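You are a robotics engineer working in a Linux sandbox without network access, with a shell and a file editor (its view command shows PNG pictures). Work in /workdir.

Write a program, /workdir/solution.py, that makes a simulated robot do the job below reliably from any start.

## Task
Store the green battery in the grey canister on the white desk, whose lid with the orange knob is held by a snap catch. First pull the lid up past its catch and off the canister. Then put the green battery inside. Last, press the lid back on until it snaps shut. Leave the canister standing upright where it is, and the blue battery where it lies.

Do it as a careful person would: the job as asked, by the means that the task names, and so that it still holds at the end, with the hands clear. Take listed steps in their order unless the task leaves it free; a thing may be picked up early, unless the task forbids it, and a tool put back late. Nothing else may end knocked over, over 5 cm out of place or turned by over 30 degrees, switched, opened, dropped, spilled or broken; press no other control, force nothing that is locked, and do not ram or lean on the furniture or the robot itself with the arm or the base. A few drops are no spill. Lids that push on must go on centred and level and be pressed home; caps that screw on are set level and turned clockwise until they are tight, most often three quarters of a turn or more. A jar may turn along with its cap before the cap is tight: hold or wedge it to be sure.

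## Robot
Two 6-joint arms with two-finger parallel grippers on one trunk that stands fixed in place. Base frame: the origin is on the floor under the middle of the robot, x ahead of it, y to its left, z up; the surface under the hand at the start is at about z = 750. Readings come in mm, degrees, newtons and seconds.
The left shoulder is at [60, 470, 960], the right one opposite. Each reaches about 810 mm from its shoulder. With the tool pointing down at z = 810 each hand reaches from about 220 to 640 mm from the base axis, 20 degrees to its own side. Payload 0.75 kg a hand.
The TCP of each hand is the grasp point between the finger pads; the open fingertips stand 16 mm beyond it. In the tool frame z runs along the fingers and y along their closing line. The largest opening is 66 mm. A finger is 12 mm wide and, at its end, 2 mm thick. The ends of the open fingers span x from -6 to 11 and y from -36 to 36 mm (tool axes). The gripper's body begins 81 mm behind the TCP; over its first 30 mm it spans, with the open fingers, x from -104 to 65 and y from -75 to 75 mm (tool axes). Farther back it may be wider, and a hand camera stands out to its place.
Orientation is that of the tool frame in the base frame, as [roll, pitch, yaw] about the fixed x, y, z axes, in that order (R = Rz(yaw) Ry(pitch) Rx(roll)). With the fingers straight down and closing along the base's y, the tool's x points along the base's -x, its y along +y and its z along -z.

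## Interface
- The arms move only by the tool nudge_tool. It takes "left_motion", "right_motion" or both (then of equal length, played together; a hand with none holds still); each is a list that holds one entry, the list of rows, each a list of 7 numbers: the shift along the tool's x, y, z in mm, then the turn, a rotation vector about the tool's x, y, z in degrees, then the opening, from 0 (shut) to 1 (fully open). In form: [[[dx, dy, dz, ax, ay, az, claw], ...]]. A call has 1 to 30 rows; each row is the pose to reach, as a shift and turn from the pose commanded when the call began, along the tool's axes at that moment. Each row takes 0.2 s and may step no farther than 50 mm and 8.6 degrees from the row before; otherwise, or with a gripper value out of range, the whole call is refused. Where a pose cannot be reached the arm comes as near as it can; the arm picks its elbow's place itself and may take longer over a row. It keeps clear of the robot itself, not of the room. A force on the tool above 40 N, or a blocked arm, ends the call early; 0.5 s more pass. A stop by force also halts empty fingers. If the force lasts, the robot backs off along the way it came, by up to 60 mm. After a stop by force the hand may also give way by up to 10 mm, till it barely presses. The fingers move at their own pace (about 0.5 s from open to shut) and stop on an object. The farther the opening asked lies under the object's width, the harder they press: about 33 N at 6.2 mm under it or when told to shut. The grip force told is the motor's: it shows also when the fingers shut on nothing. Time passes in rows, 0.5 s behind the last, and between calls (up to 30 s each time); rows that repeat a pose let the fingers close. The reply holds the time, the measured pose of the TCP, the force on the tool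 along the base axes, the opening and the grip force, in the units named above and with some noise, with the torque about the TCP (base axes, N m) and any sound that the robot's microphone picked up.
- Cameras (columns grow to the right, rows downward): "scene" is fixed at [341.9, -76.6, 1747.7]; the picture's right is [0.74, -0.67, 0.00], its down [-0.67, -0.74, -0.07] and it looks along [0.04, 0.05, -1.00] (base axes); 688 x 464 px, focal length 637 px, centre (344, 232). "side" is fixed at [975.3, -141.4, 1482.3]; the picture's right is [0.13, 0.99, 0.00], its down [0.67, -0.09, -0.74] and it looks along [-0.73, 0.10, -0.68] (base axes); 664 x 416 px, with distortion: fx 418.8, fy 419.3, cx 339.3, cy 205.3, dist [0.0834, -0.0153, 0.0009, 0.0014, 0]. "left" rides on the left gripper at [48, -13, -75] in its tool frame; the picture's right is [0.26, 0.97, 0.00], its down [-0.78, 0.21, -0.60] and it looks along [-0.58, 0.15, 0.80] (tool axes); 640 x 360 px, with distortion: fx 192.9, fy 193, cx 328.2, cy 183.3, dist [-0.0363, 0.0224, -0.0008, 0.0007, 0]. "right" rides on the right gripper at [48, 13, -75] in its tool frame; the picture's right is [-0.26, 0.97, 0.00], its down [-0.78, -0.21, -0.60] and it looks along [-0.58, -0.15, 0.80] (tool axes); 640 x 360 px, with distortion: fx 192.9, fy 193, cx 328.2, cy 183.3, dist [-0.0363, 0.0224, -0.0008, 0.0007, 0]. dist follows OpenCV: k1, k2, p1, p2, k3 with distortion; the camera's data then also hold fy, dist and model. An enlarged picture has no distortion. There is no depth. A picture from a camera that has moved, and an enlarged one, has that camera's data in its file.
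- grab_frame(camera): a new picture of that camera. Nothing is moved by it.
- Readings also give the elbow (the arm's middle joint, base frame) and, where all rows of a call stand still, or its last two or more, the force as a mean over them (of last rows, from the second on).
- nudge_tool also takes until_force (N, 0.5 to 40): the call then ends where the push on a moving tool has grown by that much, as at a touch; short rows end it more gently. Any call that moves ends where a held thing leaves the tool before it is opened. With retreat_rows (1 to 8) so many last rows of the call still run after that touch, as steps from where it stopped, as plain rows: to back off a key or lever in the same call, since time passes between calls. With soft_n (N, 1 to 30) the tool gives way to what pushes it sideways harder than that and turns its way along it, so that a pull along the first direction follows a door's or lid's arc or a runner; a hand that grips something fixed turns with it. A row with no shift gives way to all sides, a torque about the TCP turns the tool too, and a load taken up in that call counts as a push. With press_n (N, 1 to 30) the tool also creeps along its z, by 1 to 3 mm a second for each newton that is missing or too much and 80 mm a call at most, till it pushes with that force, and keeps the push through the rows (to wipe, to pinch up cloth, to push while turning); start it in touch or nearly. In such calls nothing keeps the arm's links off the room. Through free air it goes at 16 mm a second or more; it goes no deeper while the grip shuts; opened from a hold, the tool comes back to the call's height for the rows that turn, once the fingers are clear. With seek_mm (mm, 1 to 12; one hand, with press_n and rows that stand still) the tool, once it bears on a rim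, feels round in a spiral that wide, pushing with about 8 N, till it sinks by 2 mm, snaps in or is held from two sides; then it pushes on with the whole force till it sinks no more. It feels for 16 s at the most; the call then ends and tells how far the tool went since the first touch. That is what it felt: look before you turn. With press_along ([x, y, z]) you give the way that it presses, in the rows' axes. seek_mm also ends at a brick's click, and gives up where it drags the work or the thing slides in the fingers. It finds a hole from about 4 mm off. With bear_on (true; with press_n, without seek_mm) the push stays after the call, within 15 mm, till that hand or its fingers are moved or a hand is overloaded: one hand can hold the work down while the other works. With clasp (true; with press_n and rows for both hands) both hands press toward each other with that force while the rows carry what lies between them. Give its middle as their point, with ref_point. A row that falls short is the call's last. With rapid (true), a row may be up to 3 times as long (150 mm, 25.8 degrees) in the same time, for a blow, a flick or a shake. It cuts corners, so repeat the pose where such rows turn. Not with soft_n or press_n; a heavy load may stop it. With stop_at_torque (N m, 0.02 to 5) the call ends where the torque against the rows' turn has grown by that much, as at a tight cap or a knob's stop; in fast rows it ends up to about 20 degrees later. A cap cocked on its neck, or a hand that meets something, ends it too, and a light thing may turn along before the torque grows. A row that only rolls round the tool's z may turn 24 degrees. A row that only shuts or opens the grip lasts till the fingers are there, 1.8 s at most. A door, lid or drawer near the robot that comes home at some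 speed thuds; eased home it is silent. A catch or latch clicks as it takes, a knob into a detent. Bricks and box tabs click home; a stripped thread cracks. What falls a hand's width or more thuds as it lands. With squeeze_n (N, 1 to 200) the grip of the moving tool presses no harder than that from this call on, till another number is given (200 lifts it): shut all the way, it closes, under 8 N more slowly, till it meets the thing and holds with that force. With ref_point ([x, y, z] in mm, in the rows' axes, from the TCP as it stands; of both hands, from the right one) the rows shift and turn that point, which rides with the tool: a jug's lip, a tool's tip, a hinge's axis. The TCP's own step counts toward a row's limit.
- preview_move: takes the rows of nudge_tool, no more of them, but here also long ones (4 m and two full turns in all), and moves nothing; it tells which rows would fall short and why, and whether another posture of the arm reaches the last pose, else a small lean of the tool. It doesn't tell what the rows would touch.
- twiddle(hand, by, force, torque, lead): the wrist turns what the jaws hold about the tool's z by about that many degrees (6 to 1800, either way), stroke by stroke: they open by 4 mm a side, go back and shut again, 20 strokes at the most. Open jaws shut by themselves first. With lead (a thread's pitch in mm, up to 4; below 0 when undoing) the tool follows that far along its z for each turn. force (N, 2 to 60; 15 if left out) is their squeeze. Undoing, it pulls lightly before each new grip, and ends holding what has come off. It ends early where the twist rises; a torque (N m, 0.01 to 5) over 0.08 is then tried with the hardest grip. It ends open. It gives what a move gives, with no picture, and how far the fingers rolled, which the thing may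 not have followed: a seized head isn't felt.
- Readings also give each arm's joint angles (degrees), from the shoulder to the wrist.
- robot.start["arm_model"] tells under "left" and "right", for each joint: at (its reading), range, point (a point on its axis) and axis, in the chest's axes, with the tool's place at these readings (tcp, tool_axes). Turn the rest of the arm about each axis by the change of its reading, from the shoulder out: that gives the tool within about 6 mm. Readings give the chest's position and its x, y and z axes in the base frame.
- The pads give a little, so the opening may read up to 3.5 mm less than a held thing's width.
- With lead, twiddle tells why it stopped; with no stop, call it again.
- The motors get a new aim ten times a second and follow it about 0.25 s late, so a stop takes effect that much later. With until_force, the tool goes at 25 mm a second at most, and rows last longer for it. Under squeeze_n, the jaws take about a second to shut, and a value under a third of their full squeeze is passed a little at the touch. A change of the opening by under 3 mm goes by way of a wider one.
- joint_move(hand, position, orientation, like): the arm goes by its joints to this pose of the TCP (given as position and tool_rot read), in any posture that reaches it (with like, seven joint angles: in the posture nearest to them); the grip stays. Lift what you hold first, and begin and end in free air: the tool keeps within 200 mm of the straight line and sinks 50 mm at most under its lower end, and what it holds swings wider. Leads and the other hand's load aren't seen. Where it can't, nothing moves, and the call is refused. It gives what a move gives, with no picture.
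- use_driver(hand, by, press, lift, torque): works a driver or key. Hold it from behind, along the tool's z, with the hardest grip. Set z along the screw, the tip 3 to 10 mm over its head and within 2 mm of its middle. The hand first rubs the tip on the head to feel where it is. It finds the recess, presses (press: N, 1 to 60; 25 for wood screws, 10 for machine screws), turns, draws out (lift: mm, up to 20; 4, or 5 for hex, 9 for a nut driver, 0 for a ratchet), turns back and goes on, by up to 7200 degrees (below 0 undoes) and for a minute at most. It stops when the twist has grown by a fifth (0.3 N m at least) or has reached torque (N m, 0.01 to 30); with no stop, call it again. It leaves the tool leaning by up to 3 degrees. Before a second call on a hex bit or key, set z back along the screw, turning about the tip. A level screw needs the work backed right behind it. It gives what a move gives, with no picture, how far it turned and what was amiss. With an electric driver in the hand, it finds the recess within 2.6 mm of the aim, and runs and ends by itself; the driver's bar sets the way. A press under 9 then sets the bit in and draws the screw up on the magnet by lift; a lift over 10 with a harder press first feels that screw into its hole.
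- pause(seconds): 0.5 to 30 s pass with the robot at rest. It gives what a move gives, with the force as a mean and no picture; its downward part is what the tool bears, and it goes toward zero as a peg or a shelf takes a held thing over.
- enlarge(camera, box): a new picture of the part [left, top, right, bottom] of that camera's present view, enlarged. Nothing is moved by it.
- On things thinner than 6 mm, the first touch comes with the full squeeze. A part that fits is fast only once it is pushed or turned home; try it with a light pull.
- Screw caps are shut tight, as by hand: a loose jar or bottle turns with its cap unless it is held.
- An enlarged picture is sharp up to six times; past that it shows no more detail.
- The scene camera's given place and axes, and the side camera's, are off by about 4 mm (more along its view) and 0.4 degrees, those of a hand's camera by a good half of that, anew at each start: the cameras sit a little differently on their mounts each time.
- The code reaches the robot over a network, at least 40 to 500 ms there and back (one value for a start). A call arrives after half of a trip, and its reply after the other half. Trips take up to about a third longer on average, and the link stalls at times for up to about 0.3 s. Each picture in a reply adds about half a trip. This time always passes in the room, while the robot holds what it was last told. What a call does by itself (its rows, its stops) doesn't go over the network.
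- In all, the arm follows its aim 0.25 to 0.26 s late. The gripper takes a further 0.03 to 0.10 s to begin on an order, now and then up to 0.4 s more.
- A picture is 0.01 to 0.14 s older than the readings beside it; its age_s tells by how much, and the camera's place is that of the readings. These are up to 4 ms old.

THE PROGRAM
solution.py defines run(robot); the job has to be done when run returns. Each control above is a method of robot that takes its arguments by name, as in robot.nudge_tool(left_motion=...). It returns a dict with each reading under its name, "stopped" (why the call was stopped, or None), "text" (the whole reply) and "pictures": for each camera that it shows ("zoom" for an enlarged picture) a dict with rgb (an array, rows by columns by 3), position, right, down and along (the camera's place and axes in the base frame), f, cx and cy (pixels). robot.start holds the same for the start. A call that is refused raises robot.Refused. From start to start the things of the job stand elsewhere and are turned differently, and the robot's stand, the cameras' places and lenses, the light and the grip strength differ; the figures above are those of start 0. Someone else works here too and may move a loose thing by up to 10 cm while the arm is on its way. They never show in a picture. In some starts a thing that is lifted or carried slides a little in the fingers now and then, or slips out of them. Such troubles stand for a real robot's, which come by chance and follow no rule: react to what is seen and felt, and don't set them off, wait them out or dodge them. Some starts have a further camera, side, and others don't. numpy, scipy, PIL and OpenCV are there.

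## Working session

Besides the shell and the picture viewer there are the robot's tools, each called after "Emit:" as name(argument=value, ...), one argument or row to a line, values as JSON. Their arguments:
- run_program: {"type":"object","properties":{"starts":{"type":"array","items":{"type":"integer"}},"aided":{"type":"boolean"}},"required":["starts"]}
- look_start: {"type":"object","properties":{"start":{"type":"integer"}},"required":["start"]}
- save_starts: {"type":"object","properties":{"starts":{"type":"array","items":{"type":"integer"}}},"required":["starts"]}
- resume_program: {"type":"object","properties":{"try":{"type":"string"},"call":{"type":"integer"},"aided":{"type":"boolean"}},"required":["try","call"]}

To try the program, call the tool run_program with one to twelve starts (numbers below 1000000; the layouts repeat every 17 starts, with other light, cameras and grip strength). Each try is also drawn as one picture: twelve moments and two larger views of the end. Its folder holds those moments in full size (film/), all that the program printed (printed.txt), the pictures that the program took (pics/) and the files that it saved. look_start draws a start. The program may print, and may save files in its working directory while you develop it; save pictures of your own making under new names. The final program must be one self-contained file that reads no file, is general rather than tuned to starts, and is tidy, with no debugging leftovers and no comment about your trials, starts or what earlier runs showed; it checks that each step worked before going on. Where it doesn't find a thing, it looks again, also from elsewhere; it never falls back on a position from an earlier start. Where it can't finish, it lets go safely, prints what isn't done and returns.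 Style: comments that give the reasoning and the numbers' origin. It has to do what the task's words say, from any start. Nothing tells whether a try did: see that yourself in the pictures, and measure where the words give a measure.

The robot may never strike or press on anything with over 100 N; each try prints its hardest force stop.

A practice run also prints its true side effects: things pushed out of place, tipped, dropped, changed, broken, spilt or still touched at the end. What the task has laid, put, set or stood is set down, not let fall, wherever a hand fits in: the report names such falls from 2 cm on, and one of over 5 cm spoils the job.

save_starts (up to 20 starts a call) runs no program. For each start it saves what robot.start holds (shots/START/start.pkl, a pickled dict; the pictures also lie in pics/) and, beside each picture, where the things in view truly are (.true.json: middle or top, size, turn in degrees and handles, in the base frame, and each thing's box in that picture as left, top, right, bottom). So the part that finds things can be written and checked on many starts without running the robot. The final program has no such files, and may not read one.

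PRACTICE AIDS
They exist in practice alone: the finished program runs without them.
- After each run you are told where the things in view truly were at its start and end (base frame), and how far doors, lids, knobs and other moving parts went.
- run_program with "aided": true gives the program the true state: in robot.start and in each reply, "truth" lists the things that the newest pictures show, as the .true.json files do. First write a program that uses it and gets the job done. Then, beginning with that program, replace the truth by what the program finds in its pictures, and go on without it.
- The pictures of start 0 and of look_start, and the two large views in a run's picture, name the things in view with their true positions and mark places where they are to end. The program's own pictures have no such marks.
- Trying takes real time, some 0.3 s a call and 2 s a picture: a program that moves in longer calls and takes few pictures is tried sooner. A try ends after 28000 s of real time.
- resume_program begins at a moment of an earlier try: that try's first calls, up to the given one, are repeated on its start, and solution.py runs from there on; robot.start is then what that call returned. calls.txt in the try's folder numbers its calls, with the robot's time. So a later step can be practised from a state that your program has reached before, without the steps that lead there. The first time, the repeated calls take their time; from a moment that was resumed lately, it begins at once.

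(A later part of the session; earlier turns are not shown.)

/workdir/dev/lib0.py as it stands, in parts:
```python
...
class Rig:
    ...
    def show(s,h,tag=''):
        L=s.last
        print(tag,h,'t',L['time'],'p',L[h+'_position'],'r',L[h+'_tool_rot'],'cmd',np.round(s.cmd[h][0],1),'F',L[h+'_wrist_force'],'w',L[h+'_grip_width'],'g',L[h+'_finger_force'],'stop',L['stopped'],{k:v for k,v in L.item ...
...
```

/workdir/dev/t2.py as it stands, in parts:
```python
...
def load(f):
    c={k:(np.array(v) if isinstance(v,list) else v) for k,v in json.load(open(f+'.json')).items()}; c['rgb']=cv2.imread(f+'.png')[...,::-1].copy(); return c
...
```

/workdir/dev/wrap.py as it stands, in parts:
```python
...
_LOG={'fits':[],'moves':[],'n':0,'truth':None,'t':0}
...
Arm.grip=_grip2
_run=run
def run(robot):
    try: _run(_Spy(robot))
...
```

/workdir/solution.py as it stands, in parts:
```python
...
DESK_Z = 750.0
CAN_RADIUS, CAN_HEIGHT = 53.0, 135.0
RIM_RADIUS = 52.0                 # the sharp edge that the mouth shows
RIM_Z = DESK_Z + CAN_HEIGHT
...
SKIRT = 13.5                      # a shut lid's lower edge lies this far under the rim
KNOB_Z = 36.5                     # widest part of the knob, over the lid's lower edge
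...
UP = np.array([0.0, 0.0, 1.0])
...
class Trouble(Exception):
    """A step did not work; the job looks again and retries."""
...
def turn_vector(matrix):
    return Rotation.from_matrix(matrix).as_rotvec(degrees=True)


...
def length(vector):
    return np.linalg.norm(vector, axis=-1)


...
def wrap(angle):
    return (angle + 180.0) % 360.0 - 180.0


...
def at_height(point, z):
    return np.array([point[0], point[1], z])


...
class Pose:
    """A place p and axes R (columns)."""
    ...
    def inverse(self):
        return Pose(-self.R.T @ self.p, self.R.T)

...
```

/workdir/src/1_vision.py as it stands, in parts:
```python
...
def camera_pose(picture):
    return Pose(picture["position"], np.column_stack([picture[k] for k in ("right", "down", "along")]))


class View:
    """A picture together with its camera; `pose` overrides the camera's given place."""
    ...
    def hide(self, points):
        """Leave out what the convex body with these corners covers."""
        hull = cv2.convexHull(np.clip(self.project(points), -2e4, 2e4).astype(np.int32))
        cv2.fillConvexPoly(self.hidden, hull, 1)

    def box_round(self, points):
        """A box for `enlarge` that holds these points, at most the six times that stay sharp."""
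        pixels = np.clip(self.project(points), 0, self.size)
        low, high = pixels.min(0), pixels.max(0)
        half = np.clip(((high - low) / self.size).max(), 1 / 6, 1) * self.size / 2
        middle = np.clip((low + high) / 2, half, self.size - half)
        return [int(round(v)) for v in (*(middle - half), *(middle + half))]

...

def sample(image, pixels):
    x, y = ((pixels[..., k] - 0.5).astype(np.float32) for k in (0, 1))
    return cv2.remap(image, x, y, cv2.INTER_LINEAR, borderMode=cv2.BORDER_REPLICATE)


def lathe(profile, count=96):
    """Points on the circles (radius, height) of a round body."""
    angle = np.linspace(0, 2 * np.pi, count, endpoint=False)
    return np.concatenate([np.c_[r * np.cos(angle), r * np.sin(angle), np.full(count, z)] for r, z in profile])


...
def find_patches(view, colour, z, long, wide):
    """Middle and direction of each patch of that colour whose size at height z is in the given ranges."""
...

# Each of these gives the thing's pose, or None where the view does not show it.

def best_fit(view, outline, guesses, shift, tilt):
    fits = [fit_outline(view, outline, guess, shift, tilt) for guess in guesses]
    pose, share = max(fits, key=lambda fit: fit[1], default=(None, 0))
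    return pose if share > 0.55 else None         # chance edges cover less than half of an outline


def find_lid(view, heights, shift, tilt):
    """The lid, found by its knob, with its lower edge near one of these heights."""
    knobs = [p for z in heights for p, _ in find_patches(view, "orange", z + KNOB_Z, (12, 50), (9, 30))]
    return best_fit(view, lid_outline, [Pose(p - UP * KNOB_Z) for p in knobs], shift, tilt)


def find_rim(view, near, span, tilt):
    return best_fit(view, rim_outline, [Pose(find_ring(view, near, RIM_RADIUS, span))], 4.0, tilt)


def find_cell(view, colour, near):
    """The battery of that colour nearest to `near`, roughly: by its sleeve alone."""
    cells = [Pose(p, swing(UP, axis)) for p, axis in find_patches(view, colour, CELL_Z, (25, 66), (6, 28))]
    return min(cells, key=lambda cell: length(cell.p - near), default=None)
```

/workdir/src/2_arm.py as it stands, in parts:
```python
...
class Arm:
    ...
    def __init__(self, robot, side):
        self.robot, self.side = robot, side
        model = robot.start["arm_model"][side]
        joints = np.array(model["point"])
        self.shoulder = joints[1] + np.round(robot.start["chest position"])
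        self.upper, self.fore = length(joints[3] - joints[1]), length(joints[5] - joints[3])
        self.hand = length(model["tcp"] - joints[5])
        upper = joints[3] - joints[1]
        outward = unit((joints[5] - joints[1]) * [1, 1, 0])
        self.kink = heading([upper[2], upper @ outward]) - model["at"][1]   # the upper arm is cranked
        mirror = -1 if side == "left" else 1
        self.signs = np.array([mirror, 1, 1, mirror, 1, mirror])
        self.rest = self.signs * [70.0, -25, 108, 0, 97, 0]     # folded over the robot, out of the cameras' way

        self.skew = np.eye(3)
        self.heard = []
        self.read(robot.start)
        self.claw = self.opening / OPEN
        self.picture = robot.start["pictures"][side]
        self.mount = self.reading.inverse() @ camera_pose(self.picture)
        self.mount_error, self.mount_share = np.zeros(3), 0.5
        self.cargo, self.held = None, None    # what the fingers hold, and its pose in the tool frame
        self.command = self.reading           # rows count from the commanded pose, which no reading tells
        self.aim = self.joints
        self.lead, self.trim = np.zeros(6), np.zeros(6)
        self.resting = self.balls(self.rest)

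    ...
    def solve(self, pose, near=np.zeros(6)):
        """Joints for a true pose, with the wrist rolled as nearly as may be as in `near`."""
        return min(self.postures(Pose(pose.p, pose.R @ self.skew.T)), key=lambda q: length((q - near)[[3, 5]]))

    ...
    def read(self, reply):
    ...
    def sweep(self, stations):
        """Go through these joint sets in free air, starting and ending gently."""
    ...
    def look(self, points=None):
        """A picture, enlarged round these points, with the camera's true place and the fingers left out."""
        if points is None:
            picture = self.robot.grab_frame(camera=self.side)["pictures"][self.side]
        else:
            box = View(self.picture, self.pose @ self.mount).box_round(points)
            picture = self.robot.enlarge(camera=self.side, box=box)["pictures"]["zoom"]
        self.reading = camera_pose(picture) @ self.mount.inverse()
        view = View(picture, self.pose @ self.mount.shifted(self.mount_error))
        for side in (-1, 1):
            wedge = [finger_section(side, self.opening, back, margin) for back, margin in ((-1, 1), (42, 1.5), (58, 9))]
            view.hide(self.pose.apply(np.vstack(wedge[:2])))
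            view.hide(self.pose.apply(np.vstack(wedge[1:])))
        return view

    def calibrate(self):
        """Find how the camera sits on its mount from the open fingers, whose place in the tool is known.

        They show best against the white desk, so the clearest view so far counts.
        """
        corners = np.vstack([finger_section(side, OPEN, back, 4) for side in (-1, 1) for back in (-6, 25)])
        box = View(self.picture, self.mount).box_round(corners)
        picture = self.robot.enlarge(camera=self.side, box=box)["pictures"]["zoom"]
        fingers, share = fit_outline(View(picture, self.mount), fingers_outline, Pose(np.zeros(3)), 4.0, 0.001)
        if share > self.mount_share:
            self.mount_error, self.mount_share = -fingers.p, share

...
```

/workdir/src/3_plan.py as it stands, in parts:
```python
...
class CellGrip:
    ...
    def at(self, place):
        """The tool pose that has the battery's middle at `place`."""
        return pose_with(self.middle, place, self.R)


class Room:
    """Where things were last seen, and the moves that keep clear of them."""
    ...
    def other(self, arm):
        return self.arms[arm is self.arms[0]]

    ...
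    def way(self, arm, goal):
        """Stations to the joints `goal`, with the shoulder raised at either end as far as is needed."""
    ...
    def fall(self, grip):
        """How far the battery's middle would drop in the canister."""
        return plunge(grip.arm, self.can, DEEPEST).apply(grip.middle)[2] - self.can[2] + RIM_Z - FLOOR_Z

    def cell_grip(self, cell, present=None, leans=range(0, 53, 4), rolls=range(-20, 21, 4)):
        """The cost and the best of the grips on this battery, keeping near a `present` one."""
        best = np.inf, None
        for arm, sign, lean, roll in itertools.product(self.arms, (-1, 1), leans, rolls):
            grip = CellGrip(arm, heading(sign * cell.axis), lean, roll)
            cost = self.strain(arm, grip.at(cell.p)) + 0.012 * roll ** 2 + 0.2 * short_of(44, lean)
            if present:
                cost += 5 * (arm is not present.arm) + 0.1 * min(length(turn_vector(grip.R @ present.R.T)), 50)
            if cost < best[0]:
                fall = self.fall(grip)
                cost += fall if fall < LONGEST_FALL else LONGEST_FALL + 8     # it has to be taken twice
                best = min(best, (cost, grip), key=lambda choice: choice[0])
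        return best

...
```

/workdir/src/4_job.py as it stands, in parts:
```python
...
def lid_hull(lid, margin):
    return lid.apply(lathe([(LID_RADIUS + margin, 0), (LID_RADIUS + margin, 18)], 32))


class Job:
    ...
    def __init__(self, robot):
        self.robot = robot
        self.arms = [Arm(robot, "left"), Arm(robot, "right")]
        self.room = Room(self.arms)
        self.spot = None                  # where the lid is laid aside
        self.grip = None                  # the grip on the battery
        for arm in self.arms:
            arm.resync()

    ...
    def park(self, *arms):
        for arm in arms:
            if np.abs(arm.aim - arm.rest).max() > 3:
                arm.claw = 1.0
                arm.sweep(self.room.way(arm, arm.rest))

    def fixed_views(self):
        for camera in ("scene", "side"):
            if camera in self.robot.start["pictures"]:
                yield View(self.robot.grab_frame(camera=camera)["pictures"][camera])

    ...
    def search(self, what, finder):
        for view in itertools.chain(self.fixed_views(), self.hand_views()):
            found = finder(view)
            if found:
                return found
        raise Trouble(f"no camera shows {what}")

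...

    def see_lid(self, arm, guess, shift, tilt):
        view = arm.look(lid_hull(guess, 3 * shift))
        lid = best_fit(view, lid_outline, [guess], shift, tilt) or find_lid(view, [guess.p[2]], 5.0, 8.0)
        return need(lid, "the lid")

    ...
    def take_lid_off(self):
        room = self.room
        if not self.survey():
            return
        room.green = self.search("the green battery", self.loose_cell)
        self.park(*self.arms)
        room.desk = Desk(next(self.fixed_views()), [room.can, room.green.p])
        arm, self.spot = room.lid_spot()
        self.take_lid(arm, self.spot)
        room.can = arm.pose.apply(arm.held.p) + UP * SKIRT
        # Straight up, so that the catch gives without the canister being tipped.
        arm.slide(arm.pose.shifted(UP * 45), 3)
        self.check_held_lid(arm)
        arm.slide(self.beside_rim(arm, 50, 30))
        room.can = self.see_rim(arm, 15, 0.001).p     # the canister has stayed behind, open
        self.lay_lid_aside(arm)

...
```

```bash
    can=np.array([o for o in T if o['name'] in('lid','canister')][0]['centre']); g=[o for o in T if o['name']=='aa battery' and o['yaw']!=-45][0]
    arms=[Arm(r,'left'),Arm(r,'right')]; room=Room(arms)
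    for a in arms:
        w=room.way(a,a.rest); a.aim=a.rest
    out=[]
    for cam in('side','scene'):
        v=View(r.start['pictures'][cam]); lid=find_lid(v,[RIM_Z-SKIRT,DESK_Z],4,4); c=find_cell(v,'green',can)
        out.append((cam,lid and lid.p-at_height(can,873.7),c and c.p-g['centre']))
    print(s,*[x for o in out for x in o])
    room.lid=Pose(lid.p) if lid else Pose(at_height(can,873)); room.can=room.lid.p+UP*SKIRT; room.green=c; room.blue=find_cell(v,'blue',room.can)
    t=time.time(); room.desk=Desk(v,[room.can,c.p]); cost,grip=room.cell_grip(c); t1=time.time()
    arm,spot=room.lid_spot(); t2=time.time()
    room.lid=Pose(spot); cost,grip=room.cell_grip(c)
    st=room.cell_spot(grip); t3=time.time()
    print('    grip',round(cost,1),grip.arm.side,round(grip.yaw),grip.lean,grip.roll,'fall %.1f'%room.fall(grip),'q',grip.arm.solve(grip.at(c.p)).round(),'| lid',arm.side,spot,lid_lean(arm,[spot,room.can]),room.desk.room_at(spot),'| stage',st.p,'t %.1f %.1f %.1f'%(t1-t,t2-t1,t3-t2))
    im=sample(v.rgb,v.project(room.desk.points))[...,::-1].astype(np.uint8).copy(); im[room.desk.room>0,0]//=2
    im=cv2.resize(im,None,fx=2,fy=2)
    P=lambda p:tuple(((p-room.desk.points[0,0])[:2]/2).astype(int).tolist())
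    cv2.circle(im,P(spot),28,(0,0,255),1); cv2.line(im,P(st.p),P(st.p-st.axis*200),(255,0,255),2); g_=grip.at(c.p); cv2.line(im,P(g_.p),P(g_.p-g_.axis*200),(255,0,0),2)
    ims.append(im[::-1].copy())
mont(ims,'view/a.png',6,0.65)
E
python3 dev/t8.py
```

```text
0 side [ 0.4 -4.2 -2.6] [-9.9 -5.6  0. ] scene [  0.7   0.3 -11.3] [-6.3 -0.4  0. ]
    grip 50.6 right 7 12 20 fall 40.8 q [34. 62. 46. 15. 52. 22.] | lid right [ 521.7 -220.6  750. ] 0 109.17875251164945 | stage [ 574.5 -306.1  768.5] t 0.3 1.5 1.5
1 side [ 7.6 -1.2  7.1] [ 0.2 -4.4  0. ] scene [ 2.4 -4.6  3.8] [  4.9 -10.3   0. ]
    grip 36.0 right 97 44 -12 fall 34.3 q [ 36.  63.  53.  52.  43. -99.] | lid right [ 591.1 -189.5  750. ] 6 70.8801805866774 | stage [476.1 -62.9 768.3] t 0.3 0.4 0.4
2 side [-164.6   94.1 -118.4] [ 3.3 -3.7  0. ] scene [ 2.   1.6 -3.1] [7.7 0.8 0. ]
    grip 36.0 right 12 44 8 fall 35.3 q [ 44.  57.  66. -48.  22.  75.] | lid right [ 386.3 -178.8  750. ] 0 106.73331251301067 | stage [479.2  19.3 768.3] t 0.2 0.6 0.9
3 side [ 4.  -0.7  3.7] [5.3 6.2 0. ] scene [-0.3 -3.3 -9.6] [-1.9  1.4  0. ]
    grip 36.0 left -105 44 -12 fall 34.3 q [ -6.  31. 126. 128. -57. -43.] | lid left [450.9  68.  750. ] 0 116.0 | stage [425.9 302.2 768.3] t 0.4 0.9 1.7
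4 side [ 2.9 -2.  -1.3] [-3.1 -4.9  0. ] scene [  2.9  -1.3 -12. ] [ 0.6 -6.1  0. ]
    grip 45.3 right 18 28 20 fall 35.8 q [44. 65. 44.  6. 37. 28.] | lid left [630.3 164.3 750. ] 20 109.2520022699813 | stage [576.1 -67.6 769.1] t 0.2 0.3 0.3
5 side [ 0.2  0.6 -2. ] [4.1 0.  0. ] scene [ 0.6  8.1 -5.8] [7.3 7.3 0. ]
    grip 38.1 right -16 36 8 fall 36.2 q [ 52.  58.  60. -42.  48.  95.] | lid right [ 492.9 -242.8  750. ] 0 117.64352935882194 | stage [ 645.7 -108.2  768.9] t 0.4 1.1 1.0
6 side [-3.5 -5.2  0.3] [-11.5   3.6   0. ] scene [-10.9   0.3  -2.9] [-15.6   4.4   0. ]
    grip 38.0 left -49 44 -16 fall 33.3 q [-23.  47.  89. -78.  30.  86.] | lid left [308.3 -33.1 750. ] 8 76.83749084919418 | stage [570.7 249.  768.3] t 0.2 0.9 0.3
7 side [ 2.9 -4.3  1.1] [5.7 2.  0. ] scene [1.7 4.6 1. ] [8.3 7.7 0. ]
    grip 40.9 right 30 28 16 fall 36.5 q [38. 48. 79. 25. 25. -9.] | lid right [ 621.5 -244.9  750. ] 6 118.79393923933998 | stage [ 532.5 -173.2  769.1] t 0.2 0.6 0.6
8 side [  5.1 -10.5   4.8] [-6.3 -5.3  0. ] scene [-6.6 -0.9 -1.2] [-11.2  -1.2   0. ]
    grip 40.1 right 11 28 -8 fall 37.9 q [ 56.  55.  62. -32.  52.  61.] | lid right [ 538.1 -161.1  750. ] 0 96.33275663033837 | stage [ 671.4 -246.3  769.1] t 0.3 0.5 0.6
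9 side [ -91.9   86.  -119. ] [-3.3 -4.8  0. ] scene [ 2.5 -2.2  3.7] [ 2.2 -4.9  0. ]
    grip 36.4 left -113 44 12 fall 34.3 q [-21.  65.  50. -50.  66. 118.] | lid right [ 426.4 -163.   750. ] 0 111.13955191559843 | stage [494.2  22.6 768.3] t 0.2 0.4 0.5
10 side [ 4.3 -4.   5.7] [2.9 1.3 0. ] scene [-1.5  4.7 -5.2] [2.7 8.9 0. ]
    grip 36.9 right 51 40 8 fall 35.6 q [ 49.  60.  57.  18.  24. -12.] | lid right [ 318.1 -246.2  750. ] 0 88.09086218218096 | stage [540.5  13.3 768.7] t 0.3 0.4 0.5
11 side [-172.8   35.6 -118.1] [-2.6 -6.4  0. ] scene [ 0.6  3.5 -3.3] [ 0.2 -0.8  0. ]
    grip 36.4 right 56 40 8 fall 35.6 q [ 34.  42.  95.  72.  20. -83.] | lid left [498.9  96.4 750. ] 0 116.0 | stage [ 443.4 -208.1  768.7] t 0.2 0.6 1.1
12 side [ 1.  -3.   2.3] [-5.7  1.6  0. ] scene [-1.2 -4.9  2.9] [-0.4 -6.1  0. ]
    grip 40.2 left 4 28 -8 fall 37.9 q [-50.  62.  48.  24.  49. -68.] | lid right [ 621.2 -319.5  750. ] 0 88.09086218218096 | stage [580.2  90.1 769.1] t 0.2 0.4 0.3
13 side [ 0.6 -3.7 -2.4] [-3.2  6.6  0. ] scene [ -3.7   3.  -10.6] [-5.   7.3  0. ]
    grip 36.0 right 110 44 -12 fall 34.3 q [  29.   59.   61.   54.   54. -117.] | lid right [ 478.6 -291.9  750. ] 0 120.33287165193059 | stage [476.1  50.2 768.3] t 0.3 0.4 0.8
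14 side [ 135.6  105.1 -118.4] [-1.  -1.7  0. ] scene [ 1.7 -1.8 -5.2] [3.5 3.7 0. ]
    grip 37.6 right 66 44 12 fall 34.3 q [ 35.  55.  70.  60.  34. -72.] | lid left [577.6 105.4 750. ] 14 80.89499366462674 | stage [634.7 -72.9 768.3] t 0.2 0.2 0.3
15 side [-4.8 -3.2  3.5] [-7.1 -3.1  0. ] scene [-1.8  2.3 -0.3] [-2.2 -0.5  0. ]
    grip 48.2 right 68 8 16 fall 42.7 q [ 41.  59.  51.  19.  71. -32.] | lid left [543.5 111.4 750. ] 24 114.40279716860073 | stage [363.6  56.7 768.2] t 0.3 0.4 0.4
16 side [ 0.9 -0.6 -0.4] [-0.3  1.1  0. ] scene [ 3.5  1.7 -4.2] [10.6  0.6  0. ]
    grip 36.8 right -9 44 12 fall 34.3 q [ 38.  56.  68. -57.  29.  97.] | lid right [466.1  55.7 750. ] 24 109.17875251164945 | stage [518.3 -58.  768.3] t 0.2 0.6 0.4
```

View /workdir/view/a.png

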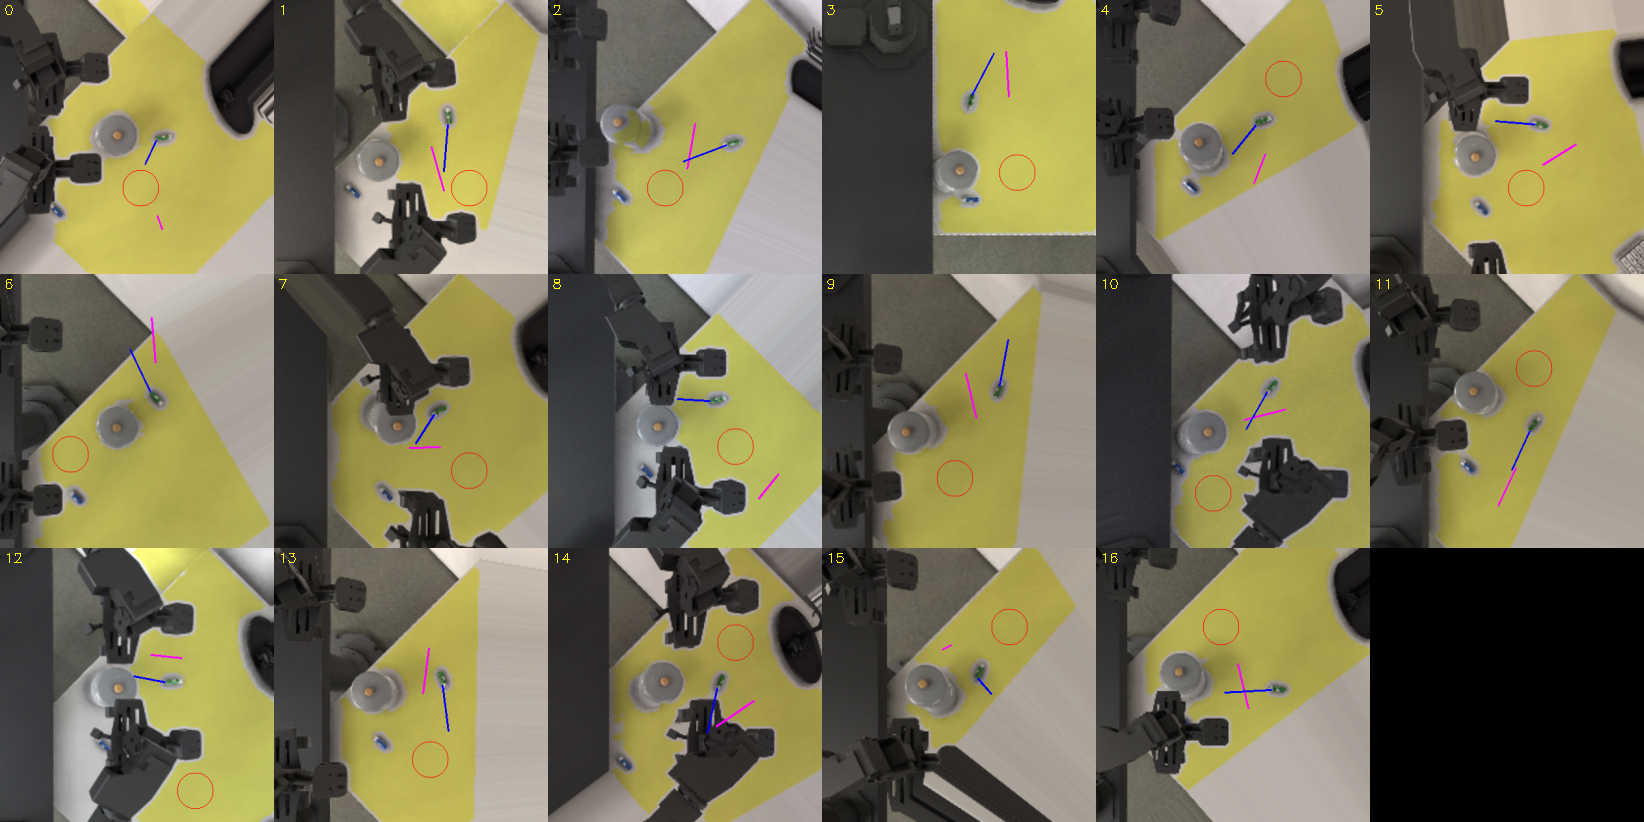

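```bash
cd /workdir && cat > dev/ed.py <<'E'
def sub(f,a,b):
    f='/workdir/'+f; s=open(f).read(); assert s.count(a)==1,(f,a,s.count(a)); open(f,'w').write(s.replace(a,b))
def between(f,a,b,new):
    f='/workdir/'+f; s=open(f).read(); assert s.count(a)==1,(a,s.count(a)); i=s.index(a); j=s.index(b,i+1) if b else len(s); open(f,'w').write(s[:i]+new+s[j:])
E
cat > dev/build.sh <<'E'
#!/bin/bash
cd /workdir; if [ "$1" = final ]; then cat src/[0-9]*.py > solution.py; else cat src/[0-9]*.py "$@" dev/wrap.py > solution.py; fi; python3 -m py_compile solution.py && python3 -m pyflakes solution.py 2>/dev/null; wc -l solution.py
E
chmod +x dev/build.sh; python3 - <<'E'
exec(open('/workdir/dev/ed.py').read())
sub('src/1_vision.py','''def sample(image, pixels):''','''class Camera:
    def __init__(self, robot, name):
        self.robot, self.name = robot, name
        self.first = robot.start["pictures"][name]

    def shoot(self, points, pose=None):
        """The whole picture, or one enlarged round these points as seen from `pose`."""
        if points is None:
            return self.robot.grab_frame(camera=self.name)["pictures"][self.name]
        box = View(self.first, pose).box_round(points)
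        return self.robot.enlarge(camera=self.name, box=box)["pictures"]["zoom"]

    def look(self, points=None):
        return View(self.shoot(points))


def sample(image, pixels):''')
sub('src/1_vision.py','''# Each of these gives''','''def find_knobs(view, z):
    """Where a lid at height z would lie, for each orange patch of a knob's size; from aside it looks longer."""
    return [Pose(p - UP * KNOB_Z) for p, _ in find_patches(view, "orange", z + KNOB_Z, (12, 50), (9, 30))]


# Each of these gives''')
between('src/1_vision.py','''    knobs = [p for z in heights''','\n\ndef find_rim','''    return best_fit(view, lid_outline, [guess for z in heights for guess in find_knobs(view, z)], shift, tilt)
''')
f='src/2_arm.py'
sub(f,'''        self.picture = robot.start["pictures"][side]
        self.mount = self.reading.inverse() @ camera_pose(self.picture)''','''        self.camera = Camera(robot, side)
        self.mount = self.reading.inverse() @ camera_pose(self.camera.first)''')
between(f,'''        if points is None:''','''        self.reading = camera_pose(picture) @''','''        picture = self.camera.shoot(points, self.pose @ self.mount)
''')
sub(f,'''        box = View(self.picture, self.mount).box_round(corners)
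        picture = self.robot.enlarge(camera=self.side, box=box)["pictures"]["zoom"]
''','''        picture = self.camera.shoot(corners, self.mount)
''')
sub('src/3_plan.py','+ 0.012 * roll ** 2 +','+ 0.4 * abs(roll) +')
f='src/4_job.py'
sub(f,'''        self.room = Room(self.arms)
''','''        self.cameras = [Camera(robot, name) for name in ("scene", "side") if name in robot.start["pictures"]]
        self.room = Room(self.arms)
''')
between(f,'    def fixed_views(self):','    def see_lid(','''    def lookouts(self):
        """Bring each hand's camera to places 330 mm over the desk: near and far, inward and ahead."""
        for arm in self.arms:
            self.park(self.room.other(arm))
            for base, pitch in ((55, 97), (55, 65), (15, 65), (15, 97)):
                arm.claw = 1.0
                arm.sweep(self.room.way(arm, arm.signs * [base, 0.0, 85, 0, pitch, 0]))
                yield arm

    def search(self, what, finder):
        for eye in itertools.chain(self.cameras, self.lookouts()):
            found = finder(eye)
            if found:
                return found
        raise Trouble(f"no camera shows {what}")

    def spot_lid(self, eye):
        """Only its size in an enlarged picture tells whether the lid is on the canister or on the desk."""
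        heights = [RIM_Z - SKIRT] if self.room.can is None else [RIM_Z - SKIRT, DESK_Z]
        views = (eye.look(lid_hull(guess, 30)) for guess in find_knobs(eye.look(), heights[0]))
        return next(filter(None, (find_lid(view, heights, 5.0, 5.0) for view in views)), None)

    def spot_rim(self, eye):
        rim = Pose(self.room.can)
        for span in (130, 20):                        # things get moved by up to 100 mm
            near = at_height(rim.p, RIM_Z)
            view = eye.look(near + lathe([(RIM_RADIUS + span, 0)], 16))
            view.hide(lid_hull(self.room.lid, 6))     # it is as round as the rim
            rim = find_rim(view, near, span, 3.0)
            if not rim:
                break
        return rim

    def spot_cell(self, eye):
        """The green battery if it shows on the desk; notes the blue one too."""
        room, view = self.room, eye.look()
        room.blue = find_cell(view, "blue", room.can) or room.blue
        cell = find_cell(view, "green", room.green.p if room.green else room.can)
        return cell if cell and CAN_RADIUS < length((cell.p - room.can)[:2]) < 600 else None

    def survey(self):
        """Park the arms and find the lid and the canister anew; tell whether the lid lies on it."""
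        room = self.room
        self.park(*self.arms)
        room.lid = Pose(self.search("the lid", self.spot_lid).p)
        covered = room.lid.p[2] > DESK_Z + CAN_HEIGHT / 2
        room.can = room.lid.p + UP * SKIRT if covered else self.search("the canister", self.spot_rim).p
        return covered

''')
s=open('/workdir/'+f).read().replace('self.loose_cell','self.spot_cell').replace('next(self.fixed_views())','self.cameras[0].look()').replace('self.fixed_views()','self.cameras'); open('/workdir/'+f,'w').write(s)
sub('dev/wrap.py','''_run=run
''','''def _trace(cls,name,show=None):
    fn=getattr(cls,name)
    def w(s,*a,**k):
        if not show: print('#%d t%.0f >> %s'%(_LOG['n'],_LOG['t'],name),*[getattr(x,'side',x) for x in a if isinstance(x,(Arm,str,np.ndarray))])
        r=fn(s,*a,**k)
        if show: print('#%d t%.0f << %s'%(_LOG['n'],_LOG['t'],name),*show(s,r))
        return r
    setattr(cls,name,w)
for _n in 'take_lid_off store_cell put_lid_on take_lid lay_lid_aside lay_cell_down lower_cell_in free_hands'.split(): _trace(Job,_n)
_trace(Job,'choose_grip',lambda s,g:(g.arm.side,round(g.yaw),g.lean,g.roll,'fall',round(s.room.fall(g)),s.room.green.p,g.arm.solve(g.at(s.room.green.p)).round()))
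_trace(Job,'sight_rim',lambda s,r:(s.room.can,))
_trace(Job,'press_lid',lambda s,r:(r,))
_trace(Job,'cell_inside',lambda s,r:(r,))
_trace(Arm,'level',lambda s,r:(r.p,'skew',turn_vector(s.skew)))
_trace(Arm,'set_down',lambda s,r:(r.p,))
_run=run
''')
E
dev/build.sh
```

```text
1328 solution.py
```

Emit:
run_program(
  starts=[6],
  aided=true,
)

```text
start 6: the program ran to its end; ended at 170 s after 121 calls; force stops 2, the hardest at 40 N; side effects: none; picture: runs/010_start6/film.png
truly, at the start (base frame, mm): canister middle [469.0, 57.0, 817.0], turned -174.0 degrees; aa battery middle [582.0, 136.0, 757.0], turned 134.0 degrees; lid middle [469.0, 57.0, 893.0], turned -174.0 degrees; aa battery middle [337.0, -166.0, 757.0], turned -45.0 degrees
truly, at the end (base frame, mm): canister middle [468.0, 57.0, 817.0], turned -175.0 degrees; aa battery middle [448.0, 31.0, 761.0], turned 136.0 degrees; aa battery middle [337.0, -166.0, 757.0], turned -45.0 degrees; lid middle [468.0, 57.0, 894.0], turned -175.0 degrees
0 y176
#95 t134 << level [462.9  48.4 881.3] skew [1.1 4.1 1.1]
#97 t137 fit rim p [462.7  47.7 883.3] d [-1.2 -1.7  2.1] axis [-0.  -0.  57.3] share 0.98 can [468, 58, 817] t0 y-174 | aa  [474, 60, 761] t21 y137 | lid [442, 33, 921] t1 y-178
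#97 t137 << sight_rim [462.7  47.3 883.3]
#99 t140 fit lid p [460.6  46.4 888.5] d [-1.1 -0.2 -0.1] axis [ 0.9 -0.2 56.9] share 0.93 can [468, 58, 817] t0 y-174 | aa  [474, 60, 761] t21 y137 | lid [466, 57, 908] t0 y-175
#105 settle True rounds 5 [ 0.2 -2.  -0.8] -> [-0.3 -0.  -0.2] [ 0.3  0.1 -0.1] q [-47.  47.  41.   2.  84.  -2.]
#109 nudge_tool {'heard': 'snap'}
#110 t151 << press_lid True
#111 joint_move {'heard': 'pop'}
#112 grip left (44,) -> 43.7
#114 t155 fit lid p [462.5  47.6 875.4] d [-1.8  1.8  1.2] axis [ 0.5 -0.2 56.7] share 0.84 can [468, 57, 817] t0 y-175 | aa  [448, 31, 761] t80 y136 | lid [468, 57, 894] t0 y-175
#115 nudge_tool {'stopped': 'stopped in row 4 (left hand): the force on the tool passed its limit at 40 N (the readings are from after the stop); the commanded pose is now the measured one', 'stops so far': '1, the hardest at 40 N', 'stopped in row 4 (left hand)': 'the force on the tool passed its limit at 40 N (the readings are from after the stop); the commanded pose is now the measured one'}
#116 joint_move {'stops so far': '1, the hardest at 40 N'}
Trouble: the left arm's move ended early: stopped in row 4 (left hand): the force on the tool passed its limit at 40 N (the readings are from after the stop); the commanded pose is now the measured one.
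#116 t158 >> free_hands
#117 nudge_tool {'stops so far': '1, the hardest at 40 N'}
#118 nudge_tool {'stopped': 'stopped in row 4 (left hand): the force on the tool passed its limit at 40 N (the readings are from after the stop); the commanded pose is now the measured one', 'stops so far': '2, the hardest at 40 N', 'stopped in row 4 (left hand)': 'the force on the tool passed its limit at 40 N (the readings are from after the stop); the commanded pose is now the measured one'}
#119 joint_move {'stops so far': '2, the hardest at 40 N'}
Trouble: the left arm's move ended early: stopped in row 4 (left hand): the force on the tool passed its limit at 40 N (the readings are from after the stop); the commanded pose is now the measured one.
#119 t162 >> free_hands
#120 nudge_tool {'stops so far': '2, the hardest at 40 N'}
#121 nudge_tool {'stops so far': '2, the hardest at 40 N'}
Done: the green battery is in the canister and the lid has snapped shut.
```

```bash
cd /workdir && wc -l src/*; cat runs/010_start6/printed.txt | cut -c1-230 | head -75; python3 - <<'E'
import pickle,numpy as np
np.set_printoptions(suppress=True,precision=1,linewidth=170)
L=pickle.load(open('/workdir/runs/010_start6/log.pkl','rb'))
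for m in L['moves']:
    if m['n']>100: print(m['n'],m['rows'],m['p'],m['pa'],m['F'],m['w'],m['qm'],m['qc']-m['qm'])
E
```

```text
  124 src/0_head.py
  286 src/1_vision.py
  270 src/2_arm.py
  212 src/3_plan.py
  370 src/4_job.py
 1262 total
#2 t2 >> take_lid_off
#6 t10 fit lid p [458.6  57.8 873.8] d [-0.4 -0.1  0.1] axis [ 0.7  0.2 57.3] share 0.94 can [469, 57, 817] t0 y-174 | aa  [582, 136, 757] t0 y134 | lid [469, 57, 893] t0 y-174
#8 t10 >> take_lid left [308.5 -32.9 750. ]
#11 t21 fit fingers p [ 4.1  0.3 -1.9] d [ 4.1  0.3 -1.9] axis [ 0.  -0.  57.3] share 0.86 can [469, 57, 817] t0 y-174 | aa  [582, 136, 757] t0 y134 | lid [469, 57, 893] t0 y-174
#12 t21 fit lid p [469.4  44.  873.2] d [ 1.9 -1.1 -0.6] axis [-2.4  1.5 57.2] share 0.85 can [469, 57, 817] t0 y-174 | aa  [582, 136, 757] t0 y134 | lid [469, 57, 893] t0 y-174
#12 t21 << level [465.4  46.5 872.6] skew [ 0.7  2.7 -0.1]
#14 t24 fit lid p [464.1  46.8 873.7] d [-1.3  0.3  1.1] axis [-0.3  0.2 57.3] share 0.95 can [469, 57, 817] t0 y-174 | aa  [582, 136, 757] t0 y134 | lid [469, 57, 893] t0 y-174
#14 t24 << level [463.8  47.  873.7] skew [ 0.8  3.1 -0.1]
#20 settle True rounds 5 [1.4 0.5 4.1] -> [-0.1  0.6 -0.9] [0.3 0.4 0. ] q [-47.  46.  47.   1.  79.  -0.]
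#21 nudge_tool {'heard': 'pop'}
#21 grip left (0,) -> 20.1
#22 t31 fit lid p [463.   47.2 872.9] d [-0.8  0.3 -0.8] axis [ 0.4 -0.2 57.3] share 0.92 can [469, 57, 817] t0 y-174 | aa  [582, 136, 757] t0 y134 | lid [468, 57, 893] t0 y-174
#24 t35 fit lid p [461.1  48.6 916.2] d [-0.9 -0.5  0.3] axis [ 0.6 -0.1 57.2] share 0.94 can [468, 58, 817] t0 y-174 | aa  [582, 136, 757] t0 y134 | lid [466, 59, 936] t0 y-174
#26 t37 fit rim p [462.   46.7 885.5] d [-1.  -0.5  1.3] axis [-0.  -0.  57.3] share 1.00 can [468, 58, 817] t0 y-174 | aa  [582, 136, 757] t0 y134 | lid [432, 27, 934] t0 y-179
#26 t37 >> lay_lid_aside left
#28 t42 fit lid p [307.6 -34.5 786.3] d [-1.  -0.5 -0.1] axis [-0.2  0.5 57.2] share 0.97 can [468, 58, 817] t0 y-174 | aa  [582, 136, 757] t0 y134 | lid [317, -23, 807] t1 y169
#29 settle True rounds 0 [ 0.7 -2.1  0.6] -> [ 0.7 -2.1  0.6] [-0.4 -0.1  0. ] q [-64.  46.  67.   1.  58.  -1.]
#35 grip left (44,) -> 44.0
#35 t49 << set_down [309.5 -36.9 751.8]
#36 t51 >> store_cell
#40 t59 fit lid p [332.7  -2.8 865.8] d [-0.2  4.4 -7.9] axis [-3.7 -7.2 56.7] share 0.31 can [468, 58, 817] t0 y-174 | aa  [582, 136, 757] t0 y134 | lid [318, -25, 772] t0 y169
#40 t59 fit lid p [308.5 -23.7 757.6] d [1.5 1.4 7.6] axis [ 0.4 -0.4 57.3] share 0.99 can [468, 58, 817] t0 y-174 | aa  [582, 136, 757] t0 y134 | lid [318, -25, 772] t0 y169
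#41 t59 fit rim p [457.4  57.8 881.3] d [-0.6 -0.9 -3.7] axis [-2.9 -2.3 57.2] share 0.99 can [468, 58, 817] t0 y-174 | aa  [582, 136, 757] t0 y134 | lid [318, -25, 772] t0 y169
#42 t59 fit rim p [457.6  57.9 881.2] d [-2.8 -3.9 -3.8] axis [-1.  -2.3 57.2] share 1.00 can [468, 58, 817] t0 y-174 | aa  [582, 136, 757] t0 y134 | lid [318, -25, 772] t0 y169
#43 t59 << choose_grip left -48 48 -16 fall 33 [566.4 140.4 757. ] [-23.  47.  94.  78. -29. -71.]
#46 t68 fit fingers p [ 4.1  0.3 -1.9] d [ 4.1  0.3 -1.9] axis [ 0.  -0.  57.3] share 0.83 can [468, 58, 817] t0 y-174 | aa  [582, 136, 757] t0 y134 | lid [318, -25, 772] t0 y169
#48 t68 fit cell p [550.4 125.1 759.9] d [-2.   2.6  3.5] axis [-34.2  45.1   8.8] share 0.66 can [468, 58, 817] t0 y-174 | aa  [582, 136, 757] t0 y134 | lid [318, -25, 772] t0 y169
#48 t68 fit cell p [551.8 123.9 760.7] d [-6.1  8.3  4.3] axis [ 36.1 -44.5  -2.2] share 0.80 can [468, 58, 817] t0 y-174 | aa  [582, 136, 757] t0 y134 | lid [318, -25, 772] t0 y169
#48 t68 << level [553.1 122.3 761.7] skew [1.3 1.  0.2]
#48 t68 << choose_grip left -51 44 -20 fall 32 [553.1 122.3 761.7] [-24.  46.  89. -80.  32.  85.]
#49 settle True rounds 0 [-1.1  1.2  0.2] -> [-1.1  1.2  0.2] [0.1 0.2 0. ] q [-24.  44.  90. 103. -32. -99.]
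#50 t71 fit cell p [552.3 124.9 758.1] d [-3.4  3.4  0.1] axis [ 36.3 -44.3  -1.1] share 0.77 can [468, 58, 817] t0 y-174 | aa  [582, 136, 757] t0 y134 | lid [318, -25, 772] t0 y169
#50 t71 fit cell p [550.  127.5 760.5] d [-0.1 -0.8  2.5] axis [-36.2  44.3   2.8] share 0.78 can [468, 58, 817] t0 y-174 | aa  [582, 136, 757] t0 y134 | lid [318, -25, 772] t0 y169
#50 t71 << level [551.  126.3 761.4] skew [ 2.  -1.7  0.9]
#52 settle True rounds 1 [-1.6  1.1  0.6] -> [ 0.3  1.  -0.3] [ 0.4 -0.1  0.5] q [ -24.   46.   89.  107.  -31. -103.]
#53 grip left (0,) -> 12.7
#54 t77 >> lower_cell_in left
#57 t85 fit rim p [467.2  41.  884.9] d [0.6 0.  3.7] axis [-7.1  6.4 56.5] share 1.00 can [468, 58, 817] t0 y-174 | aa  [464, 67, 934] t45 y139 | lid [318, -25, 772] t0 y169
#59 t86 fit rim p [466.1  42.1 883.7] d [ 0.9  0.1 -1.2] axis [-4.   4.9 56.9] share 1.00 can [468, 58, 817] t0 y-174 | aa  [473, 53, 921] t42 y139 | lid [318, -25, 772] t0 y169
#59 t86 << level [461.3  48.  883.1] skew [1.4 4.7 1.1]
#61 t89 fit rim p [463.3  47.4 884.4] d [ 0.1 -0.5  1.2] axis [ 0.8  0.4 57.3] share 0.88 can [468, 58, 817] t0 y-174 | aa  [472, 52, 851] t44 y139 | lid [318, -25, 772] t0 y169
#61 t89 << level [463.3  47.4 884.4] skew [0.6 4.4 1.1]
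#64 settle True rounds 2 [-1.1 -2.   1.1] -> [0.8 0.1 1.2] [0.2 0.2 0.2] q [-46.  52.  44.   1.  80.  -2.]
#66 settle True rounds 1 [ 1.3 -0.   3.5] -> [ 1.5 -0.1  1.4] [-0.2 -0.1  0.1] q [-46.  54.  49.   1.  72.  -2.]
#67 grip left (18,) -> 17.7
#70 t102 << cell_inside True
#70 t102 >> put_lid_on
#74 t110 fit lid p [337.4  -9.  869. ] d [ 4.5 -1.8 -4.7] axis [-8.7 -0.4 56.6] share 0.34 can [468, 58, 817] t0 y-174 | aa  [474, 60, 761] t21 y137 | lid [318, -25, 772] t0 y169
#74 t110 fit lid p [308.6 -23.6 757.7] d [1.5 1.4 7.7] axis [ 0.4 -0.4 57.3] share 0.99 can [468, 58, 817] t0 y-174 | aa  [474, 60, 761] t21 y137 | lid [318, -25, 772] t0 y169
#75 t110 fit rim p [457.3  57.8 880.2] d [-1.  -0.7 -4.8] axis [-2.3 -1.9 57.2] share 0.98 can [468, 58, 817] t0 y-174 | aa  [474, 60, 761] t21 y137 | lid [318, -25, 772] t0 y169
#76 t110 fit rim p [457.6  57.9 881.2] d [-2.7 -3.9 -3.8] axis [-1.  -2.2 57.2] share 1.00 can [468, 58, 817] t0 y-174 | aa  [474, 60, 761] t21 y137 | lid [318, -25, 772] t0 y169
#76 t110 >> take_lid left [457.6  57.9 881.2]
#79 t118 fit fingers p [ 3.9  0.4 -1.2] d [ 3.9  0.4 -1.2] axis [ 0.  -0.  57.3] share 0.85 can [468, 58, 817] t0 y-174 | aa  [474, 60, 761] t21 y137 | lid [318, -25, 772] t0 y169
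#80 t118 fit lid p [308.8 -33.3 751.7] d [ 1.  -0.3 -6. ] axis [ 0.7 -2.4 57.2] share 0.77 can [468, 58, 817] t0 y-174 | aa  [474, 60, 761] t21 y137 | lid [318, -25, 772] t0 y169
#80 t118 << level [310.  -37.5 752.1] skew [1.  2.  1.1]
#82 t121 fit lid p [310.  -37.  751.3] d [ 0.   0.5 -0.8] axis [ 0.   0.7 57.3] share 0.90 can [468, 58, 817] t0 y-174 | aa  [474, 60, 761] t21 y137 | lid [318, -25, 772] t0 y169
#82 t121 << level [310.  -36.3 751.4] skew [0.7 2.6 1.1]
#89 settle False rounds 6 [ 1.  -1.3  3. ] -> [ 1.4 -1.   0.9] [-0.1 -0.2  0.1] q [-64.  50.  63.   1.  61.  -2.]
#90 grip left (0,) -> 19.8
#91 t129 fit lid p [309.7 -36.  751.1] d [-0.3  0.3 -0.3] axis [-0.   0.3 57.2] share 0.91 can [468, 58, 817] t0 y-174 | aa  [474, 60, 761] t21 y137 | lid [319, -25, 772] t0 y169
#94 t134 fit lid p [381.   -4.9 918.1] d [-1.2 -0.4  0.4] axis [-0.8 -0.1 57. ] share 0.95 can [468, 58, 817] t0 y-174 | aa  [474, 60, 761] t21 y137 | lid [388, 7, 938] t0 y176
#95 t134 fit rim p [464.6  46.9 881.9] d [-1.  -1.1  0.8] axis [-1.2  1.1 57.3] share 1.00 can [468, 58, 817] t0 y-174 | aa  [474, 60, 761] t21 y137 | lid [388, 7, 938] t0 y176
#95 t134 << level [462.9  48.4 881.3] skew [1.1 4.1 1.1]
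#97 t137 fit rim p [462.7  47.7 883.3] d [-1.2 -1.7  2.1] axis [-0.  -0.  57.3] share 0.98 can [468, 58, 817] t0 y-174 | aa  [474, 60, 761] t21 y137 | lid [442, 33, 921] t1 y-178
#97 t137 << sight_rim [462.7  47.3 883.3]
#99 t140 fit lid p [460.6  46.4 888.5] d [-1.1 -0.2 -0.1] axis [ 0.9 -0.2 56.9] share 0.93 can [468, 58, 817] t0 y-174 | aa  [474, 60, 761] t21 y137 | lid [466, 57, 908] t0 y-175
#105 settle True rounds 5 [ 0.2 -2.  -0.8] -> [-0.3 -0.  -0.2] [ 0.3  0.1 -0.1] q [-47.  47.  41.   2.  84.  -2.]
#109 nudge_tool {'heard': 'snap'}
#110 t151 << press_lid True
#111 joint_move {'heard': 'pop'}
#112 grip left (44,) -> 43.7
#114 t155 fit lid p [462.5  47.6 875.4] d [-1.8  1.8  1.2] axis [ 0.5 -0.2 56.7] share 0.84 can [468, 57, 817] t0 y-175 | aa  [448, 31, 761] t80 y136 | lid [468, 57, 894] t0 y-175
#115 nudge_tool {'stopped': 'stopped in row 4 (left hand): the force on the tool passed its limit at 40 N (the readings are from after the stop); the commanded pose is now the measured one', 'stops so far': '1, the hardest at 40 N
#116 joint_move {'stops so far': '1, the hardest at 40 N'}
Trouble: the left arm's move ended early: stopped in row 4 (left hand): the force on the tool passed its limit at 40 N (the readings are from after the stop); the commanded pose is now the measured one.
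101 1 [465.2  42.9 931.7] [465.2  44.5 931.9] [ 12.9 -14.7  -1.1] 19.8 [-47.   47.   41.3   1.4  83.4  -1.7] [ 0.3 -2.9  0.3 -0.1  0.2 -0.2]
102 1 [465.9  44.3 931.9] [465.2  44.5 931.9] [ 22.4 -23.2   2.3] 19.8 [-46.9  47.1  41.2   1.4  83.7  -1.8] [ 0.2 -3.   0.2  0.2  0.3 -0.1]
103 1 [466.1  45.6 931.6] [465.2  44.5 931.9] [ 20.7 -23.2   0.4] 19.8 [-46.8  47.1  41.3   1.6  83.8  -1.9] [ 0.  -2.9 -0.   0.1  0.3  0.2]
104 1 [464.3  46.7 931.7] [465.2  44.5 931.9] [-3.   3.4 -8.5] 19.8 [-46.9  46.9  41.4   1.6  84.3  -1.6] [-0.1 -2.8 -0.4  0.1 -0.1  0.1]
105 1 [464.9  44.3 932.1] [465.2  44.5 931.9] [ 1.6 -1.2 -4.6] 19.8 [-47.   47.1  41.1   1.7  83.9  -1.7] [-0.  -3.  -0.1 -0.  -0.7  0. ]
106 3 [465.9  43.3 930.7] [465.2  44.5 923.9] [ 23.2 -23.8   8.2] 19.8 [-47.   46.5  42.6   1.6  82.1  -1.7] [-0.  -2.   0.4  0.1 -0.4 -0.2]
107 2 [465.6  43.7 922.8] [465.2  44.5 917.9] [ 19.1 -20.2   7.4] 19.8 [-47.   46.2  44.7   1.7  80.2  -1.7] [-0.  -1.5 -0.5  0.   0.3 -0.2]
108 2 [465.8  43.6 920. ] [465.2  44.5 913.9] [ 20.2 -21.5   9.6] 19.8 [-47.   46.3  45.1   1.7  79.8  -1.7] [-0.  -1.4 -0.2  0.   0.1 -0.2]
109 2 [465.9  43.3 919. ] [465.2  44.5 909.9] [0.9 0.8 2.1] 19.8 [-47.   45.8  46.2   1.8  78.7  -1.7] [-0.  -0.7 -0.7 -0.   0.5 -0.1]
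110 1 [466.   43.4 918.8] [465.2  44.5 907.9] [ 14.5 -15.5  11.7] 19.8 [-47.   45.9  46.    1.7  78.8  -1.7] [-0.1 -0.6 -0.2  0.1 -0.  -0.3]
112 2 [466.1  43.6 919.2] [466.   43.4 918.8] [ 8.2 -8.7  1.9] 43.7 [-47.   45.9  46.    1.8  78.9  -1.7] [ 0.  -1.5 -0.4 -0.1 -0.1  0. ]
113 9 [466.7  43.9 960.1] [466.2  43.6 958.8] [-6.2  6.4  0.8] 43.7 [-46.9  46.6  36.9   1.7  87.3  -1.3] [-0.1 -0.9  0.2  0.1 -0.5 -0.1]
116 32 [462.1  45.  963.3] [461.5  45.2 964.4] [ 17.2 -18.6   8.4] 65.7 [-47.2  45.4  38.5   1.9  87.1  -1.2] [-0.  -1.7 -0.3  0.   0.1 -0. ]
117 6 [461.2  45.6 992.8] [462.2  45.  992.9] [-23.1  25.2 -10.6] 65.7 [-47.2  47.3  29.1   1.7  94.5  -1.1] [ 0.  -0.2 -1.4  0.1  0.4  0.3]
119 33 [455.5  45.7 999. ] [455.6  45.1 996.5] [-18.3  19.5 -11.7] 65.7 [-47.7  46.7  29.    1.9  95.6  -1.1] [ 0.  -1.5  0.2 -0.1 -0.6 -0. ]
121 33 [ 136.5  258.6 1096.6] [ 137.   258.6 1093.9] [  5.9 -12.6   8.6] 65.7 [-70.  -25.2 107.7  -0.1  97.2  -0.1] [-0.1 -1.3  0.2 -0.   0.   0.3]
```

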